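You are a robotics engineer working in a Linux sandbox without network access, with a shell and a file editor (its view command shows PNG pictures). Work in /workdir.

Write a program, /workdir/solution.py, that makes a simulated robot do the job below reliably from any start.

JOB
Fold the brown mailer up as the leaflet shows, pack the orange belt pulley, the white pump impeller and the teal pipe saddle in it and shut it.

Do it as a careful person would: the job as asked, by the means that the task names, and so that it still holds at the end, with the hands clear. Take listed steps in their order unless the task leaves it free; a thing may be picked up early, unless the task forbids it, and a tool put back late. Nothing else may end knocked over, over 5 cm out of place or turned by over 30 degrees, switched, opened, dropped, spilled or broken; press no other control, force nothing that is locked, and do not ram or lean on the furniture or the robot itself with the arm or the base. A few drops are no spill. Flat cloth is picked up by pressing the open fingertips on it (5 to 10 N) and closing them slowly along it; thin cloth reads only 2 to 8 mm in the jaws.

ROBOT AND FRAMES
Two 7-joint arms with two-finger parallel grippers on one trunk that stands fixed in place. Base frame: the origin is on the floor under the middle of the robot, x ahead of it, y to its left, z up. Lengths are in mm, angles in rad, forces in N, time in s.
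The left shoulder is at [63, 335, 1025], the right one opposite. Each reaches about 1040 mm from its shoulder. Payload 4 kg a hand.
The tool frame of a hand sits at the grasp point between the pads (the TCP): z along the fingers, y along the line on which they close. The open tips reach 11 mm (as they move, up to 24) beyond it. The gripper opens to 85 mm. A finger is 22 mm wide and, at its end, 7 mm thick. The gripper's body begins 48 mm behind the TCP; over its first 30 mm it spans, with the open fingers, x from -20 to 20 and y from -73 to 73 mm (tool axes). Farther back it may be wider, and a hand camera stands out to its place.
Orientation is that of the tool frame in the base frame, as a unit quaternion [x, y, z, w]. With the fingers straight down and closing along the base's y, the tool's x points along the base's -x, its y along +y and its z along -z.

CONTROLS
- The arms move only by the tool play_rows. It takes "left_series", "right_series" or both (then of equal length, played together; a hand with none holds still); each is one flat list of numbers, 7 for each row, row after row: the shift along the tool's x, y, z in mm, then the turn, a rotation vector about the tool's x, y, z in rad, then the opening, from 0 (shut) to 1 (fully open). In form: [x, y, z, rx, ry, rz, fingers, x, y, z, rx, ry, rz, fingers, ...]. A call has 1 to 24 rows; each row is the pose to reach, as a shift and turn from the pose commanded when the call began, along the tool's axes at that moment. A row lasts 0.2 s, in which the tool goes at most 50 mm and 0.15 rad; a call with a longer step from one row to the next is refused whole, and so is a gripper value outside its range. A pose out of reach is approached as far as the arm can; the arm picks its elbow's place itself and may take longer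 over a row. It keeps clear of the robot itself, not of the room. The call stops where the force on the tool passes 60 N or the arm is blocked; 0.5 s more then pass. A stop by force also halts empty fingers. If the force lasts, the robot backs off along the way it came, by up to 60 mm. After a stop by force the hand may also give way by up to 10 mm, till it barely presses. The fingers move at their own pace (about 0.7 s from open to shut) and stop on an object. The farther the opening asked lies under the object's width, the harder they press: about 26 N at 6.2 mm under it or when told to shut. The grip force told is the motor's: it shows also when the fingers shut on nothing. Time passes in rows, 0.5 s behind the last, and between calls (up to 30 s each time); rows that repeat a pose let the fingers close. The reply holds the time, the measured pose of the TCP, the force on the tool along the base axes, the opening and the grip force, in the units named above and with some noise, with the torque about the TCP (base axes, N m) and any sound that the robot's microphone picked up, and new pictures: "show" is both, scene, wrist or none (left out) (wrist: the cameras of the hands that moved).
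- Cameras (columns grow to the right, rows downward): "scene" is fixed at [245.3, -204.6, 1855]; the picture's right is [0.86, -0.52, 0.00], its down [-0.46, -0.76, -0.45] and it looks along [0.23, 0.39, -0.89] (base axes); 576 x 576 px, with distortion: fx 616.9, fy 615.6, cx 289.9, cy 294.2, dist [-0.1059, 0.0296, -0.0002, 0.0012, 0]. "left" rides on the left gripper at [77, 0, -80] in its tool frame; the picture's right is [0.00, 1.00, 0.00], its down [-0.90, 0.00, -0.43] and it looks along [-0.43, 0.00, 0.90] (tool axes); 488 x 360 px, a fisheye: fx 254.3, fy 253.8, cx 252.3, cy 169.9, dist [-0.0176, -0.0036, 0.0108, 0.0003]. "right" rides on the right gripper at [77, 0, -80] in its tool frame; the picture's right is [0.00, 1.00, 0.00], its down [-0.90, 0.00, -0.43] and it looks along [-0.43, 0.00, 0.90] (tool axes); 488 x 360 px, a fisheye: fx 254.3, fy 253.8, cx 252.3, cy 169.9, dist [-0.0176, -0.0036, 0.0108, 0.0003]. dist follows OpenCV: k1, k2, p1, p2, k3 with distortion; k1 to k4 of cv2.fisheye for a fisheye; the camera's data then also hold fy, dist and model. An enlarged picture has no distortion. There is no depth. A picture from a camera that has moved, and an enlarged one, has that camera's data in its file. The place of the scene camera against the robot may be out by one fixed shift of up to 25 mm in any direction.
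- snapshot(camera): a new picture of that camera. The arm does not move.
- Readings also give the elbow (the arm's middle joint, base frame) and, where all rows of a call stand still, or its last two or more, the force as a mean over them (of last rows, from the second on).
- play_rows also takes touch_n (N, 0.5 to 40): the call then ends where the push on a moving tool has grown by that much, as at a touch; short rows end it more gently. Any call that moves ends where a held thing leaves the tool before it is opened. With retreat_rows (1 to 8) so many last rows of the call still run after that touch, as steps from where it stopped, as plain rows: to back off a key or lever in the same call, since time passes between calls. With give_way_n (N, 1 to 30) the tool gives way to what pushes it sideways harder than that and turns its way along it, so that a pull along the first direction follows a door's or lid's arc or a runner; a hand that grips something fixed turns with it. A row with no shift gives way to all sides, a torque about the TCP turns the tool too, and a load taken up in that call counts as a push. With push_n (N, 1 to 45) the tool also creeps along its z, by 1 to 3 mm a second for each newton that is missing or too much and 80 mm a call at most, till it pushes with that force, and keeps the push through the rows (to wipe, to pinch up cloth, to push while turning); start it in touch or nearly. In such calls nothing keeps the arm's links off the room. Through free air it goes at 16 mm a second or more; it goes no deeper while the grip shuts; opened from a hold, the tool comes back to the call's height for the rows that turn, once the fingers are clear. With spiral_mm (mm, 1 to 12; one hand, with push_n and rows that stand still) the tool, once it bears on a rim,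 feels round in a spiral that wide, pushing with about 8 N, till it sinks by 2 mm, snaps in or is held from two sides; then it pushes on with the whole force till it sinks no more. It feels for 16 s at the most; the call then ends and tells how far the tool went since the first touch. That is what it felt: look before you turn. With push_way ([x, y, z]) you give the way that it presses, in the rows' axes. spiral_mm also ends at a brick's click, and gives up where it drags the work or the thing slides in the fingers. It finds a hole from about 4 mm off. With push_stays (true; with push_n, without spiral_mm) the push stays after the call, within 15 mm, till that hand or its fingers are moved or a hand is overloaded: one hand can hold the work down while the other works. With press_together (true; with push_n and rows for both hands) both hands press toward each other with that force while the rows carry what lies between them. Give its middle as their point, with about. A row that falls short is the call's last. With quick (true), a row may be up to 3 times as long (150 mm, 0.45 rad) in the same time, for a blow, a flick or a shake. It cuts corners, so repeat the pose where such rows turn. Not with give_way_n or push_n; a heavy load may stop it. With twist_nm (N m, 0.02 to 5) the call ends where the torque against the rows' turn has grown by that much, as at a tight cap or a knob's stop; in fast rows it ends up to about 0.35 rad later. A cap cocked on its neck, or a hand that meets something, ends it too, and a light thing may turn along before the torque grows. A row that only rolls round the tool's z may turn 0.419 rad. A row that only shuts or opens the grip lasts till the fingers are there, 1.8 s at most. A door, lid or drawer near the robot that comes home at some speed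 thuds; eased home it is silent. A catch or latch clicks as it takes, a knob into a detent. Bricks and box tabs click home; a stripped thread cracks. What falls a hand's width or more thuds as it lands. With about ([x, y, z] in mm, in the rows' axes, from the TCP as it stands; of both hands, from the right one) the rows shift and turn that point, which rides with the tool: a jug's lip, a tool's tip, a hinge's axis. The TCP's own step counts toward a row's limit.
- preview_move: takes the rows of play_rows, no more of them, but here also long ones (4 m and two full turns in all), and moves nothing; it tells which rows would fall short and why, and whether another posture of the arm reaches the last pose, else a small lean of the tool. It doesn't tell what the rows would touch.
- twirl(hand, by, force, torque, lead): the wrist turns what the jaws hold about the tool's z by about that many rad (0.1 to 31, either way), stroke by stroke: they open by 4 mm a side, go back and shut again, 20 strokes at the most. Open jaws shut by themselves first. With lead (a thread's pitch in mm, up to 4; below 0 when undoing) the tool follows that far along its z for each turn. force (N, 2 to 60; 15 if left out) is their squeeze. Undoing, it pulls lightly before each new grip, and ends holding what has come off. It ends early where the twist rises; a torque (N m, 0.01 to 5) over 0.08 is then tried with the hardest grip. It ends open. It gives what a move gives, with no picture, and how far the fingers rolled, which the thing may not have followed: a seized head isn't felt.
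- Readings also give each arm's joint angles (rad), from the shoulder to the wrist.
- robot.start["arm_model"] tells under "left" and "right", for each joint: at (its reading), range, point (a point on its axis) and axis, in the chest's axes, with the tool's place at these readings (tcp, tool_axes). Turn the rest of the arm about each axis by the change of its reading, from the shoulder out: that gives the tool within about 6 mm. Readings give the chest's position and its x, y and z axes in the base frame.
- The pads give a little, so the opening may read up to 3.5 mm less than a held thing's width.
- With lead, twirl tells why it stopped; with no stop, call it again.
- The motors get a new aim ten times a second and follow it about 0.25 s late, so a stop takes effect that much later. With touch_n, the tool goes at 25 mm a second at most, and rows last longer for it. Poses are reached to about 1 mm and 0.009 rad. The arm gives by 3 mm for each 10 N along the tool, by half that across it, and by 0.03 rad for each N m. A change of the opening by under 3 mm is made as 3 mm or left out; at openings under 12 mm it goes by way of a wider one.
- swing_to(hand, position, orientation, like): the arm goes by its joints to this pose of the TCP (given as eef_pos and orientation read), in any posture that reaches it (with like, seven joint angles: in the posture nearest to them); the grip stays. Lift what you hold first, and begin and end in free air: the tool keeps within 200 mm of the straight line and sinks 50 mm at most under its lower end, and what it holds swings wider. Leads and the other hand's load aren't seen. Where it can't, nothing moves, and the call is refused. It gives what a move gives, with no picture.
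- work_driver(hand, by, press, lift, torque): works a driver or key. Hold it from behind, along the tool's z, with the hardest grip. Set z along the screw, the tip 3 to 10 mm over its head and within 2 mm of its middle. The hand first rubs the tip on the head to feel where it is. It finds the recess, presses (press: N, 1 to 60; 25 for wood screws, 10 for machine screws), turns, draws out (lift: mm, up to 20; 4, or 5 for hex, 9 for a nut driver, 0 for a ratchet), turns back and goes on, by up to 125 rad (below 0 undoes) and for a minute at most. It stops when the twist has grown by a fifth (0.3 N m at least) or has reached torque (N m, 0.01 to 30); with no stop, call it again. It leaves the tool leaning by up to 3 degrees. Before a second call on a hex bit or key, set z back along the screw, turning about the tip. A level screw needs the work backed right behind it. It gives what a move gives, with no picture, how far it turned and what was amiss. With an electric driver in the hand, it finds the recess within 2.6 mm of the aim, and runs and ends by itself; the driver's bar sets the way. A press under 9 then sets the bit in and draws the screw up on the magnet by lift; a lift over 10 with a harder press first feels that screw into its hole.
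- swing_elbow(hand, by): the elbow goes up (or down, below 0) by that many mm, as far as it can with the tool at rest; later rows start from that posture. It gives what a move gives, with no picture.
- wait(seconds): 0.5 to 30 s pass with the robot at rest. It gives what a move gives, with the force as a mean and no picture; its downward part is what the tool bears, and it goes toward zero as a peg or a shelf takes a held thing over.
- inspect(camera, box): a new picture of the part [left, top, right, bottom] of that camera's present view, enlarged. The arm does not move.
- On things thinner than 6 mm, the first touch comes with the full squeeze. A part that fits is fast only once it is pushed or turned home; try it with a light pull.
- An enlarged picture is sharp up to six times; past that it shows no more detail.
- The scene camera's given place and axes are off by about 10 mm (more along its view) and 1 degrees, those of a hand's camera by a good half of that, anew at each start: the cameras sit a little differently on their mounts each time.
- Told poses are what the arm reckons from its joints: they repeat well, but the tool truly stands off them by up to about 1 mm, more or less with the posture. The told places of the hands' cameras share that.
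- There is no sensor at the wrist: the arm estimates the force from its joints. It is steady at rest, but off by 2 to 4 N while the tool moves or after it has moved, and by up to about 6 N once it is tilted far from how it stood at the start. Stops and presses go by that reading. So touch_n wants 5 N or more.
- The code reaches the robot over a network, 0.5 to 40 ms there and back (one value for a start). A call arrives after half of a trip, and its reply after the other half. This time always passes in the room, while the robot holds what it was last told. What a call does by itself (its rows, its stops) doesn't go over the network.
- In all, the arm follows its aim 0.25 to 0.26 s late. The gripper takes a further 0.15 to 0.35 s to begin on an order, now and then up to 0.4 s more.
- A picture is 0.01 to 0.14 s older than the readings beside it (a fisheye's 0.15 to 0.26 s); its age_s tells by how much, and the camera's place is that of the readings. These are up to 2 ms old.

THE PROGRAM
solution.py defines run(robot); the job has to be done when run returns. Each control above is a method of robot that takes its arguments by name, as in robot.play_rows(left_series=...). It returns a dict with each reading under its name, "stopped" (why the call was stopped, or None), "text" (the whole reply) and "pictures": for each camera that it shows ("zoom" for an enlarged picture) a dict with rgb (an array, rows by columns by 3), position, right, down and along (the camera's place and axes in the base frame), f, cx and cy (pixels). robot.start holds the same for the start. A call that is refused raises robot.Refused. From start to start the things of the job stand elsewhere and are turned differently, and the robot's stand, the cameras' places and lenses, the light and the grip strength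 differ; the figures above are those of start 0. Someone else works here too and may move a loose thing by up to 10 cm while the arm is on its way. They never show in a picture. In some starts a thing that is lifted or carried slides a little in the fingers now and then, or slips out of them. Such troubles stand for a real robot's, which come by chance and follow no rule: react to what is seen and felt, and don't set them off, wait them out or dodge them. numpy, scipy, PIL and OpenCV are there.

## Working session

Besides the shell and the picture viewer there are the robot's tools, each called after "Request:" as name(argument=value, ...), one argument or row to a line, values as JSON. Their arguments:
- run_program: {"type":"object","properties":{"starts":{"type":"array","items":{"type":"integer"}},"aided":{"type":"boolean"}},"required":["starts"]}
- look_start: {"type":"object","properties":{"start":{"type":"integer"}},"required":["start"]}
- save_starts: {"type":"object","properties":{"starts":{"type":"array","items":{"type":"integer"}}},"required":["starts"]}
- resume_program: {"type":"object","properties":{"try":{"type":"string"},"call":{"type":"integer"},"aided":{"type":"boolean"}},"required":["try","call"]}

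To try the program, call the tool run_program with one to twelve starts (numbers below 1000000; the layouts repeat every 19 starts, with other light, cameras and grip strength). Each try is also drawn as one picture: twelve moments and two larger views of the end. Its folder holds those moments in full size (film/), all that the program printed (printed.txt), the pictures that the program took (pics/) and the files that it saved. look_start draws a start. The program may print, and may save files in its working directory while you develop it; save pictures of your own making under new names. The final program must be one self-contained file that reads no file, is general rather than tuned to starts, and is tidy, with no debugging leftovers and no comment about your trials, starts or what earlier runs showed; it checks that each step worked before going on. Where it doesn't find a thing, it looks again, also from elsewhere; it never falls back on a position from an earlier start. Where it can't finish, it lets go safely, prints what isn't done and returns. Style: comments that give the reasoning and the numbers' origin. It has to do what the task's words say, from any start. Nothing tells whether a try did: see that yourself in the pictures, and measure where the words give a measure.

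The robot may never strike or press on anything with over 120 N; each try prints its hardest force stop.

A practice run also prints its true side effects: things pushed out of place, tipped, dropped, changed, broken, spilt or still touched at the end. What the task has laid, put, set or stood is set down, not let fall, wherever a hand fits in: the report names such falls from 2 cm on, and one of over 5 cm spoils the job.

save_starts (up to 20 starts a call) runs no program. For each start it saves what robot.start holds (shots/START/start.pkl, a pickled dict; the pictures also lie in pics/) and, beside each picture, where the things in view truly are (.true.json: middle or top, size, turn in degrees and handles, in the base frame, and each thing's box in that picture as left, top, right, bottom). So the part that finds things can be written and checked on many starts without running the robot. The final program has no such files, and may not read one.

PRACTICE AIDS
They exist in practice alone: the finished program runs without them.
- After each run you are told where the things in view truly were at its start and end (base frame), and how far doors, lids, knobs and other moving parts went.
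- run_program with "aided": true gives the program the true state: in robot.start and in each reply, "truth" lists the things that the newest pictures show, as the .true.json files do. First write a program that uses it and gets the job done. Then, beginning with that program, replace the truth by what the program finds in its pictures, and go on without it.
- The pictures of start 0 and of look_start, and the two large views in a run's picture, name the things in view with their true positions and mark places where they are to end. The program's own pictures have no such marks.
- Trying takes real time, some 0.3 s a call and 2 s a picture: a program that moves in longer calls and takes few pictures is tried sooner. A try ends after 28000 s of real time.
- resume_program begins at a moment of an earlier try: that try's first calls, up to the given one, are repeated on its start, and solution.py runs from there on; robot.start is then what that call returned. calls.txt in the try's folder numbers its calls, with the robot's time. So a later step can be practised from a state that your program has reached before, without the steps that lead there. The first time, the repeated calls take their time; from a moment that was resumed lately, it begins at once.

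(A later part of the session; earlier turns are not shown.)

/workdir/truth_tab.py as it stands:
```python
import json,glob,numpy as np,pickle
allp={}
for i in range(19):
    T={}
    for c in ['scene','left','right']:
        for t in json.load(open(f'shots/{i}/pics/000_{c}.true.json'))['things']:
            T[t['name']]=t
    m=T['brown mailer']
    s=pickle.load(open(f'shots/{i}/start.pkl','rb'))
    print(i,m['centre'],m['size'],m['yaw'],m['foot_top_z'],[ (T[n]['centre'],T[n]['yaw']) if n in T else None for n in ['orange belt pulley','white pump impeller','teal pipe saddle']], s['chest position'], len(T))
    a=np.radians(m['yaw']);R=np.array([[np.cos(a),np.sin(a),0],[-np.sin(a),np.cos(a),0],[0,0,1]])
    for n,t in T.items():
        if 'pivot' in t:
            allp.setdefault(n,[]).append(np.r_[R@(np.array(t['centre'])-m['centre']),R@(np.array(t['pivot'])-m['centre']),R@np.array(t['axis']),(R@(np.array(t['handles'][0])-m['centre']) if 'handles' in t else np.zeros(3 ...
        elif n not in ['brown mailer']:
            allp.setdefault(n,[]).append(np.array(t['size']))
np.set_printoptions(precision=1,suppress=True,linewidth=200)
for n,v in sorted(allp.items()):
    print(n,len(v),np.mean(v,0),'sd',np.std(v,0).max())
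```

```bash
cd /workdir && cat mk.sh lg.sh cat.py dev/aid.py dev/load.py dev/geo.py dev/cam.py; head -c 600 dev/model.py
```

```text
#!/bin/bash
cat src/[a-y]_*.py dev/model.py dev/geo.py dev/aid.py "$@" > solution.py; python3 -m py_compile solution.py
#!/bin/bash
d=$(ls -d runs/* | tail -1); echo $d $(date +%T); cat $d/log.txt
import sys,glob,cv2,numpy as np
# usage: cat.py run pattern cols size
run=sys.argv[1]
if run=='-': run=sorted(glob.glob('runs/*'))[-1]
elif not run.startswith('runs'): run=glob.glob('runs/%03d_*'%int(run))[0]
fs=sorted(sum([glob.glob(f'{run}/pics/{p}.png') for p in sys.argv[2].split(',')],[]))
cols=int(sys.argv[3]); w=int(sys.argv[4])
ims=[]
for f in fs:
    im=cv2.imread(f); im=(255*(im/255.)**0.75).astype(np.uint8); im=cv2.resize(im,(w,int(w*im.shape[0]/im.shape[1])),interpolation=cv2.INTER_AREA if w<im.shape[1] else cv2.INTER_CUBIC); cv2.putText(im,f.split('/')[-1][:-4],(5,15),0,0.5,(0,255,255),1); ims.append(im)
h=max(i.shape[0] for i in ims); ims=[cv2.copyMakeBorder(i,0,h-i.shape[0],0,0,0) for i in ims]
while len(ims)%cols: ims.append(ims[0]*0)
cv2.imwrite('pics/v.png',np.vstack([np.hstack(ims[i:i+cols]) for i in range(0,len(ims),cols)])); print(len(fs))

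# ---- dev: truth and logging
import pickle
np.set_printoptions(precision=1, suppress=True, linewidth=200)
LOG=open('log.txt','w')
def log(*a): print(*a,file=LOG,flush=True)
def short_name(n):
    n=n.replace('brown mailer ','')
    return {'front wall':'front','back wall':'back','tuck flap':'tuck'}.get(n,n.replace('lid wing','wing').replace('outer wall','outer').replace('wall top','top').replace('inner wall','inner'))
class Spy:
    def __init__(s,robot,n0=0):
        s.r=robot; s.Refused=robot.Refused; s.start=dict(robot.start); s.T={}; s.seen=set(); s.n=n0; s.last=robot.start; s.minhh=1e9; s.minq=9; s.minel=1e9
        if 'arm_model' not in s.start: s.start.update(MODEL)
        s.note(s.start)
    def note(s,r):
        if r.get('truth'): s.seen=set()
        for t in r.get('truth') or []: s.T[short_name(t['name'])]=t; s.seen.add(short_name(t['name']))
        if 'left_eef_pos' in r:
            s.last=r; P=[]
            for h in SIDE:
                ax=Rotation.from_quat(r[h+'_orientation']).as_matrix(); g=min(85,r[h+'_grip_width'])
                P.append(Pose(r[h+'_eef_pos']+ax[:,2]*finger_reach(g),ax,g))
                q=np.array(r[h+'_joint angles']); lim=np.array(MODEL['arm_model'][h]['range'])
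                s.minq=min(s.minq,(q-lim[:,0]).min(),(lim[:,1]-q).min()); s.minel=min(s.minel,r[h+'_elbow'][2])
            s.P=P; s.minhh=min(s.minhh,hh_dist(*P))
            ex=[x for x in r['text'].split('\n') if not x.startswith(('clock','left_','right_','chest','left joints','right joints')) and 'as much as was asked' not in x]
            if ex: log('   #%d'%s.n,' '.join(ex)[:230])
        return r
    def __getattr__(s,name):
        def f(**k):
            s.n+=1
            return s.note(getattr(s.r,name)(**k))
        return f
    def mailer(s):
        T=s.T; m=T['brown mailer']; A={n:T[n]['now'] for n in CREASES if n in T}
        return Mailer([m['centre'][0],m['centre'][1],740.],m['yaw'],A)
    def st(s,tag,ref=None):
        m=s.mailer(); t=s.T['brown mailer']; ref=ref or m
        ab=lambda n:''.join(w[0] for w in n.split()) if ' ' in n else n
        a=' '.join('%s%s%.0f'%(ab(n),'=' if n in s.seen else '~',v) for n,v in m.angles.items() if abs(v)>1.5)
        hs=' '.join('%s%s f%s g%.0f'%(h[0].upper(),(m.axes.T@(P.tip-m.origin)).round(0).astype(int).tolist(),(m.axes.T@s.last[h+'_force']).round(0).astype(int).tolist(),s.last[h+'_grip_width']) for h,P in zip(SIDE,s.P)).replace(', ',',')
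        log('#%d'%s.n,tag,'|',a,'|',[int(x) for x in t['centre']],int(t['yaw']),t['tilt'],'|',hs,'| hh%.0f q%.2f el%.0f'%(s.minhh,s.minq,s.minel))
        s.minhh=1e9; s.minq=9; s.minel=1e9
import glob
for f in sorted(glob.glob('src/[a-y]_*.py'))+['dev/model.py','dev/geo.py']: exec(compile(open(f).read(),f,'exec'))
import pickle,json,time,sys
np.set_printoptions(precision=1, suppress=True, linewidth=200)

# ---- dev: collision model
def hand_spheres(P):
    w=P.gap; t=finger_reach(w); S=[]
    def seg(a,b,r,n):
        for k in np.linspace(0,1,n): S.append((*(np.array(a,float)*(1-k)+np.array(b,float)*k),r))
    a=np.arctan2(37,44)-np.arcsin((w/2-5.5)/57.5)
    dy,dz=30.6+31.5*np.cos(a)+4.1*np.sin(a),-83.5+31.5*np.sin(a)-4.1*np.cos(a)
    for s in (1,-1):
        for x in (-7.7,0,7.7): seg((x,s*(w/2+3.3),t-3.3),(x,s*(w/2+3.3),t-37),3.3,8)
        for x in (-7,7):
            seg((x,s*(w/2+7.5),t-44.5),(x,s*(w/2+25.5),t-51),6.5,4)
            seg((x,s*(w/2+25.5),t-51),(x,s*dy,dz),7,7)
        for x in (-13.5,13.5): seg((x,s*(w/2+7.5),t-44.5),(x,s*13.2,-77.5),6,8)
        seg((0,s*dy,dz),(0,s*30,-84),10,4)
        seg((0,s*15,-63),(0,s*24,-85),16,3)
    seg((0,0,-108),(0,0,-140),38,3); seg((0,0,-170),(0,0,-310),44,6)
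    seg((83,0,-92),(83,0,-92),21,1); seg((65,0,-105),(40,0,-115),12,3)
    seg((55,-28,-165),(55,28,-165),23,4); seg((-45,0,-125),(-45,0,-125),20,1)
    S=np.array(S); return S[:,:3]@P.axes.T+P.tcp,S[:,3],S[:,2]>t-38
def hh_dist(A,B):
    a,ra,_=hand_spheres(A); b,rb,_=hand_spheres(B)
    return (np.linalg.norm(a[:,None]-b[None],axis=2)-ra[:,None]-rb[None]).min()
def hm_dist(P,m,skip=(),table=True):
    """least clearance of hand to panels; pads are ignored for panels in skip"""
    c,r,pad=hand_spheres(P); out={}
    for n in PANELS:
        R,t=m.frame(n); l=(c-t)@R; poly=np.array(PANELS[n][3],np.float32)
        d2=np.array([max(0,-cv2.pointPolygonTest(poly,(float(x),float(y)),True)) for x,y in l[:,:2]])
        d=np.hypot(d2,np.maximum(0,np.abs(l[:,2])-1.5))-r
        if n in skip: d=d[~pad]
        out[n]=d.min()
    out['table']=(c[:,2]-r-m.origin[2])[~pad].min()
    return out
def worst(d,n=2): return ' '.join('%s %.0f'%(k,v) for k,v in sorted(d.items(),key=lambda x:x[1])[:n])
def draw(m,poses,size=420,az=-60,el=25,scale=1.0,centre=(0,20,90)):
    view=m.axes@np.array([np.cos(el*DEG)*np.cos(az*DEG),np.cos(el*DEG)*np.sin(az*DEG),np.sin(el*DEG)])
    ex=unit(np.cross(UP,view)); ey=np.cross(view,ex); c0=m.at(*centre)
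    pr=lambda P:np.stack([(P-c0)@ex*scale+size/2,size/2-(P-c0)@ey*scale],-1)
    im=np.full((size,size,3),235,np.uint8); zb=np.full((size,size),-1e9); yy,xx=np.mgrid[:size,:size]
    X=(xx-size/2)/scale; Y=(size/2-yy)/scale
    for n in PANELS:
        o=m.outline(n); nn=m.frame(n)[0][:,2]; k=np.zeros((size,size),np.uint8); q=pr(o).round().astype(np.int32)
        cv2.fillPoly(k,[q],1); cv2.polylines(k,[q],True,2)
        den=nn@view; den=den if abs(den)>0.02 else 0.02
        z=np.clip(((o[0]-c0)@nn-X*(ex@nn)-Y*(ey@nn))/den,((o-c0)@view).min(),((o-c0)@view).max()); ok=(k>0)&(z>zb); zb[ok]=z[ok]
        im[ok]=np.array([110,160,210])*(0.6+0.4*abs(nn@unit([0.3,-0.4,0.8]))); im[ok&(k==2)]=(20,40,80)
    for P,col in zip(poses,((200,120,60),(60,160,60))):
        c,r,pad=hand_spheres(P)
        for ci,ri in zip(c,r):
            d=ri*ri-(X-(ci-c0)@ex)**2-(Y-(ci-c0)@ey)**2; z=np.sqrt(np.maximum(d,0)); ok=(d>0)&(z+(ci-c0)@view>zb)
            zb[ok]=(z+(ci-c0)@view)[ok]; im[ok]=np.array(col)*(0.5+0.5*z[ok]/ri)[:,None]
    return im
import numpy as np, cv2
def project(pic, P):
    P=np.asarray(P,float)-pic['position']
    x,y,z=P@pic['right'],P@pic['down'],P@pic['along']
    m=pic.get('model'); fx=pic['f']; fy=pic.get('fy',fx)
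    if m=='fisheye':
        r=np.hypot(x,y)+1e-9; t=np.arctan2(r,z); k=pic['dist']; t2=t*t
        s=t*(1+t2*(k[0]+t2*(k[1]+t2*(k[2]+t2*k[3]))))/r
        a,b=x*s,y*s
    else:
        a,b=x/z,y/z
        if m=='radial':
            k=pic['dist']; r2=a*a+b*b; s=1+r2*(k[0]+r2*(k[1]+r2*k[4]))
            a,b=a*s+2*k[2]*a*b+k[3]*(r2+2*a*a), b*s+k[2]*(r2+2*b*b)+2*k[3]*a*b
    return np.stack([a*fx+pic['cx'],b*fy+pic['cy']],-1)
def ortho(pic,O,ex,ey,xr,yr,s):
    xs=np.arange(xr[0],xr[1],1/s); ys=np.arange(yr[1],yr[0],-1/s)
    X,Y=np.meshgrid(xs,ys)
    uv=project(pic,O+X[...,None]*ex+Y[...,None]*ey).astype(np.float32)
    return cv2.remap(pic['rgb'],uv[...,0],uv[...,1],cv2.INTER_CUBIC)
def grid(im,xr,yr,s,st=10,lab=20):
    im=im.copy(); ov=im.copy()
    for x in range(int(np.ceil(xr[0]/st)*st),int(xr[1]),st):
        c=int((x-xr[0])*s); cv2.line(ov,(c,0),(c,im.shape[0]),(0,255,255),1)
    for y in range(int(np.ceil(yr[0]/st)*st),int(yr[1]),st):
        c=int((yr[1]-y)*s); cv2.line(ov,(0,c),(im.shape[1],c),(0,255,255),1)
    im=cv2.addWeighted(im,0.8,ov,0.2,0)
    for x in range(int(np.ceil(xr[0]/lab)*lab),int(xr[1]),lab):
        cv2.putText(im,str(x),(int((x-xr[0])*s),12),0,0.4,(255,255,0),1)
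    for y in range(int(np.ceil(yr[0]/lab)*lab),int(yr[1]),lab):
        cv2.putText(im,str(y),(0,int((yr[1]-y)*s)),0,0.4,(255,255,0),1)
    return im
MODEL={'arm_model': {'left': {'at': [-0.19565, 0.44436, -0.65939, 1.5029, 0.27768, 1.28945, 2.64784], 'range': [[-3.05433, 3.05433], [-2.19911, 2.19911], [-3.05433, 3.05433], [0.03491, 2.53073], [-3.05433, 3.05433], [-2.04204, 2.04204], [-3.05433, 3.05433]], 'point': [[60.0, 330.0, -128.4], [59.0, 335.3, 0.0], [146.4, 359.1, 189.9], [232.7, 371.1, 381.6], [406.5, 270.5, 325.3], [496.0, 222.1, 295.9], [495.9, 222.0, 128.5]], 'axis': [[0.0, 0.0, -1.0], [-0.1944, 0.9809, 0.0], [0.4217, 0.0836, 0.9029], [0.3888, 0.8829, -0.2634], [0.8458, -0.4554, -0.2778], [0.4741, 0.8805, -0.0001], [-0.0001, 0.0
```

View /workdir/start0/pics/000_scene.png

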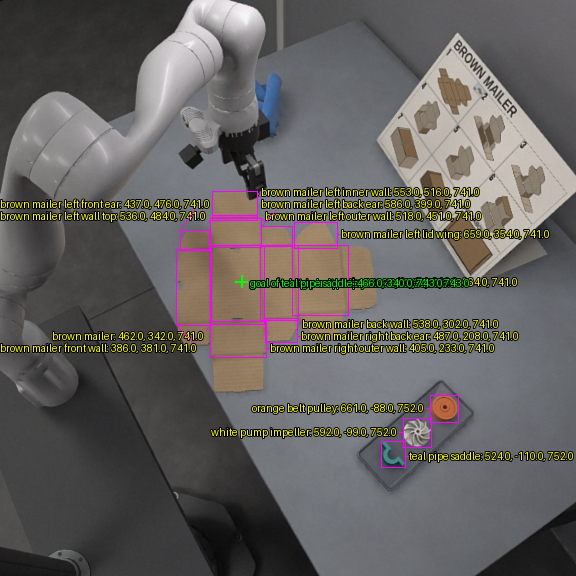

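```bash
cd /workdir && python3 truth_tab.py | head -40; ls pics; cat shots/0/pics/*scene.true.json | head -c 5000
```

```text
0 [462.0, 342.0, 741.0] [176.0, 103.0, 3.0] -117.0 [740.0, 743.0] [([661.0, -88.0, 752.0], 99.0), ([592.0, -99.0, 752.0], 99.0), ([524.0, -110.0, 752.0], 99.0)] [0.0, -0.0, 1024.9] 16
1 [349.0, 47.0, 741.0] [176.0, 103.0, 3.0] -96.0 [740.0, 743.0] [([374.0, -289.0, 752.0], -56.0), ([431.0, -249.0, 752.0], -56.0), ([489.0, -210.0, 752.0], -56.0)] [0.1, 0.1, 1024.6] 16
2 [477.0, 189.0, 741.0] [176.0, 103.0, 3.0] -72.0 [740.0, 743.0] [([555.0, -273.0, 752.0], -44.0), ([604.0, -223.0, 752.0], -44.0), ([652.0, -173.0, 752.0], -44.0)] [-0.1, 0.1, 1024.7] 16
3 [453.0, 190.0, 741.0] [176.0, 103.0, 3.0] -115.0 [740.0, 743.0] [([531.0, -239.0, 752.0], 4.0), ([526.0, -169.0, 752.0], 4.0), ([522.0, -100.0, 752.0], 4.0)] [-0.1, 0.1, 1024.9] 16
4 [456.0, 70.0, 741.0] [176.0, 103.0, 3.0] -50.0 [740.0, 743.0] [([583.0, -349.0, 752.0], -7.0), ([592.0, -279.0, 752.0], -7.0), ([601.0, -211.0, 752.0], -7.0)] [-0.1, -0.1, 1024.9] 16
5 [444.0, 212.0, 741.0] [176.0, 103.0, 3.0] -93.0 [740.0, 743.0] [([442.0, -139.0, 752.0], -95.0), ([512.0, -146.0, 752.0], -95.0), ([581.0, -152.0, 752.0], -95.0)] [0.0, 0.1, 1024.8] 16
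6 [447.0, 66.0, 741.0] [176.0, 103.0, 3.0] -102.0 [740.0, 743.0] [([626.0, -198.0, 752.0], 135.0), ([576.0, -248.0, 752.0], 135.0), ([527.0, -296.0, 752.0], 135.0)] [-0.1, 0.0, 1024.9] 16
7 [454.0, 176.0, 741.0] [176.0, 103.0, 3.0] -84.0 [740.0, 743.0] [([704.0, -168.0, 752.0], 92.0), ([634.0, -171.0, 752.0], 92.0), ([565.0, -173.0, 752.0], 92.0)] [-0.0, -0.1, 1024.8] 16
8 [390.0, 113.0, 741.0] [176.0, 103.0, 3.0] -48.0 [740.0, 743.0] [([398.0, -281.0, 752.0], 48.0), ([346.0, -234.0, 752.0], 48.0), ([295.0, -187.0, 752.0], 48.0)] [-0.1, -0.1, 1024.9] 16
9 [430.0, 183.0, 741.0] [176.0, 103.0, 3.0] -43.0 [740.0, 743.0] [([416.0, -165.0, 752.0], 5.0), ([410.0, -96.0, 752.0], 5.0), ([403.0, -26.0, 752.0], 5.0)] [-0.1, -0.1, 1024.9] 16
10 [385.0, 143.0, 741.0] [176.0, 103.0, 3.0] -36.0 [740.0, 743.0] [([521.0, -115.0, 752.0], -172.0), ([530.0, -185.0, 752.0], -172.0), ([539.0, -254.0, 752.0], -172.0)] [0.1, 0.1, 1024.6] 16
11 [450.0, 6.0, 741.0] [176.0, 103.0, 3.0] -118.0 [740.0, 743.0] [([614.0, -311.0, 752.0], 89.0), ([545.0, -309.0, 752.0], 89.0), ([475.0, -307.0, 752.0], 89.0)] [0.2, 0.1, 1024.7] 16
12 [453.0, 98.0, 741.0] [176.0, 103.0, 3.0] -48.0 [740.0, 743.0] [([599.0, -322.0, 752.0], 25.0), ([570.0, -259.0, 752.0], 25.0), ([541.0, -196.0, 752.0], 25.0)] [0.1, -0.1, 1024.8] 16
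13 [502.0, 78.0, 741.0] [176.0, 103.0, 3.0] -108.0 [740.0, 743.0] [([444.0, -357.0, 752.0], -32.0), ([481.0, -298.0, 752.0], -32.0), ([518.0, -239.0, 752.0], -32.0)] [-0.2, 0.0, 1024.8] 16
14 [416.0, 256.0, 741.0] [176.0, 103.0, 3.0] -104.0 [740.0, 743.0] [([597.0, -94.0, 752.0], -150.0), ([632.0, -155.0, 752.0], -150.0), ([667.0, -215.0, 752.0], -150.0)] [-0.0, 0.0, 1024.9] 16
15 [479.0, 160.0, 741.0] [176.0, 103.0, 3.0] -87.0 [740.0, 743.0] [([561.0, -141.0, 752.0], -89.0), ([631.0, -139.0, 752.0], -89.0), ([701.0, -137.0, 752.0], -89.0)] [0.0, -0.1, 1024.8] 16
16 [432.0, 213.0, 741.0] [176.0, 103.0, 3.0] -121.0 [740.0, 743.0] [([469.0, -156.0, 752.0], -101.0), ([538.0, -169.0, 752.0], -101.0), ([606.0, -183.0, 752.0], -101.0)] [0.2, -0.0, 1024.8] 16
17 [423.0, 126.0, 741.0] [176.0, 103.0, 3.0] -130.0 [740.0, 743.0] [([446.0, -186.0, 752.0], -90.0), ([516.0, -186.0, 752.0], -90.0), ([585.0, -185.0, 752.0], -90.0)] [-0.0, 0.0, 1024.8] 16
18 [419.0, 194.0, 741.0] [176.0, 103.0, 3.0] -153.0 [740.0, 743.0] [([502.0, -338.0, 752.0], -11.0), ([516.0, -270.0, 752.0], -11.0), ([530.0, -202.0, 752.0], -11.0)] [-0.0, -0.2, 1024.7] 16
brown mailer back wall 19 [ 0.  85.6  0.   0.1 51.5  0.   1.  -0.   0.   0.   0.   0.  90.   0. ] sd 0.5550865273562814
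brown mailer front wall 16 [  0.2 -85.4   0.    0.1 -51.5   0.   -1.    0.    0.    0.    0.    0.   90.    0. ] sd 0.6386508177382352
brown mailer inside 19 [132.  76.] sd 0.0
brown mailer left back ear 18 [-107.5   84.1    0.   -84.9   86.3    0.     0.     1.     0.  -124.2   80.4    0.    90.     0. ] sd 0.8483890613239212
brown mailer left front ear 12 [-107.4  -84.     0.   -84.9  -86.4    0.     0.     1.     0.  -124.3  -80.3    0.    90.     0. ] sd 0.9368531937410176
brown mailer left inner wall 9 [-196.4    0.2    0.  -163.1    0.3    0.     0.     1.     0.  -222.3    0.2    0.    90.     0. ] sd 1.224927275854068
brown mailer left lid wing 14 [-101.8  169.1    0.   -76.7  167.9    0.     0.     1.     0.  -127.8  178.3    0.    90.     0. ] sd 1.0019022051541513
brown mailer left outer wall 17 [-122.3   -0.1    0.   -88.3   -0.     0.     0.     1.     0.     0.     0.     0.    90.     0. ] sd 0.6842809103562328
brown mailer left wall top 15 [-159.9   -0.1    0.  -156.2    0.     0.     0.     1.     0.     0.     0.     0.    90.     0. ] sd 1.0027211010007844
brown mailer lid 18 [  0.1 169.4   0.    0.  119.5   0.    1.   -0.    0.    0.    0.    0.   90.    0. ] sd 0.884712914422952
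brown mailer right back ear 16 [107.7  84.    0.   85.   86.1   0.   -0.   -1.    0.  124.5  80.3   0.   90.    0. ] sd 0.6588834546247472
brown mailer right front ear 7 [108.  -83.8   0.   85.1 -86.1   0.    0.   -1.    0.  124.7 -79.8   0.   90.    0. ] sd 0.7494372839210589
brown mailer right inner wall 7 [196.4   0.6   0.  163.4   0.3   0.    0.   -1.    0.  222.2   0.6   0.   90.    0. ] sd 1.1406916833541396
brown mailer right lid wing 8 [102.5 168.7   0.   77.3 167.8   0.   -0.   -1.    0.  128.3 178.1   0.   90.    0. ] sd 1.0052948973583493
brown mailer right outer wall 11 [122.5  -0.    0.   88.4   0.1   0.    0.   -1.    0.    0.    0.    0.   90.    0. ] sd 0.7699469152239582
brown mailer right wall top 5 [160.    0.2   0.  156.4   0.2   0.    0.   -1.    0.    0.    0.    0.   90.    0. ] sd 1.0377845097269944
brown mailer tuck flap 5 [  0.7 249.8   0.    0.9 219.    0.    1.   -0.    0.    0.9 272.4   0.   90.    0. ] sd 1.1900754061143064
grey order tray 12 [ 90. 220.   8.] sd 0.0
orange belt pulley 19 [46. 46. 16.] sd 0.0
teal pipe saddle 19 [52. 23. 16.] sd 0.0
white pump impeller 19 [48. 48. 16.] sd 0.0
all_a.png
all_b.png
all_c.png
grip.png
leaf.png
ortho.png
v.png
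{"time_s": 0.0, "things": [{"name": "brown mailer", "centre": [462.0, 342.0, 741.0], "size": [176.0, 103.0, 3.0], "yaw": -117.0, "tilt": 0, "foot_top_z": [740.0, 743.0], "box": [210, 245, 264, 324]}, {"name": "orange belt pulley", "centre": [661.0, -88.0, 752.0], "size": [46.0, 46.0, 16.0], "yaw": 99.0, "tilt": 0, "foot_top_z": [744.0, 760.0], "box": [430, 395, 458, 422]}, {"name": "brown mailer inside", "top": [466.0, 340.0, 743.0], "size": [132.0, 76.0], "yaw": -117.0}, {"name": "white pump impeller", "centre": [592.0, -99.0, 752.0], "size": [48.0, 48.0, 16.0], "yaw": 99.0, "tilt": 0, "foot_top_z": [744.0, 760.0], "box": [403, 418, 431, 447]}, {"name": "teal pipe saddle", "centre": [524.0, -110.0, 752.0], "size": [52.0, 23.0, 16.0], "yaw": 99.0, "tilt": 0, "foot_top_z": [744.0, 760.0], "box": [381, 441, 405, 467]}, {"name": "brown mailer left outer wall", "centre": [518.0, 451.0, 741.0], "moves": "turns", "axis": [0.89, -0.46, 0.0], "pivot": [503.0, 420.0, 741.0], "now": -0.0, "shut_open": [90.0, 0.0], "box": [210, 218, 261, 247]}, {"name": "brown mailer left back ear", "centre": [586.0, 399.0, 741.0], "handles": [[591.0, 415.0, 741.0]], "moves": "turns", "axis": [0.89, -0.46, 0.0], "pivot": [578.0, 377.0, 741.0], "now": 0.0, "shut_open": [90.0, 0.0], "box": [261, 226, 292, 246]}, {"name": "brown mailer left wall top", "centre": [536.0, 484.0, 741.0], "moves": "turns", "axis": [0.89, -0.46, 0.0], "pivot": [534.0, 481.0, 741.0], "now": -0.0, "shut_open": [90.0, 0.0], "box": [212, 215, 257, 220]}, {"name": "brown mailer back wall", "centre": [538.0, 302.0, 741.0], "moves": "turns", "axis": [-0.46, -0.89, 0.0], "pivot": [508.0, 318.0, 741.0], "now": -0.0, "shut_open": [90.0, 0.0], "box": [260, 245, 298, 320]}, {"name": "brown mailer left front ear", "centre": [437.0, 476.0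, 741.0], "handles": [[448.0, 489.0, 741.0]], "moves": "turns", "axis": [0.89, -0.46, 0.0], "pivot": [425.0, 457.0, 741.0], "now": -0.0, "shut_open": [90.0, 0.0], "box": [180, 230, 209, 250]}, {"name": "brown mailer left inner wall", "centre": [553.0, 516.0, 741.0], "handles": [[564.0, 539.0, 741.0]], "moves": "turns", "axis": [0.89, -0.46, 0.0], "pivot": [537.0, 487.0, 741.0], "now": -0.0, "shut_open": [90.0, 0.0], "box": [212, 191, 257, 217]}, {"name": "brown mailer front wall", "centre": [386.0, 381.0, 741.0], "moves": "turns", "axis": [0.46, 0.89, 0.0], "pivot": [416.0, 366.0, 741.0], "now": 0.0, "shut_open": [90.0, 0.0], "box": [176, 249, 211, 325]}, {"name": "brown mailer left lid wing", "centre": [659.0, 354.0, 741.0], "handles": [[679.0, 373.0, 741.0]], "moves": "turns", "axis": [0.89, -0.46, 0.0], "pivot": [646.0, 333.0, 741.0], "now": 0.0, "shut_open": [90.0, 0.0], "box": [294, 222, 337, 248]}, {"name": "brown mailer lid", "centre": [612.0, 264.0, 741.0], "moves": "turns", "axis": [-0.46, -0.89, 0.0], "pivot": [568.0, 287.0, 741.0], "now": -0.0, "shut_open": [90.0, 0.0], "box": [292, 245, 348, 315]}, {"name": "brown mailer right back ear", "centre": [487.0, 208.0, 741.0], "handles": [[476.0, 195.0, 741.0]], "moves": "turns", "axis": [-0.89, 0.46, 0.0], "pivot": [499.0, 227.0, 741.0], "now": 0.0, "shut_open": [90.0, 0.0], "box": [265, 318, 297, 342]}, {"name": "brown mailer right outer wall", "centre": [405.0, 233.0, 741.0], "moves": "turns", "axis": [-0.89, 0.46, 0.0], "pivot": [421.0, 264.0, 741.0], "now": -0.0, "shut_open": [90.0, 0.0], "box": [210, 321, 266, 357]}]}
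```

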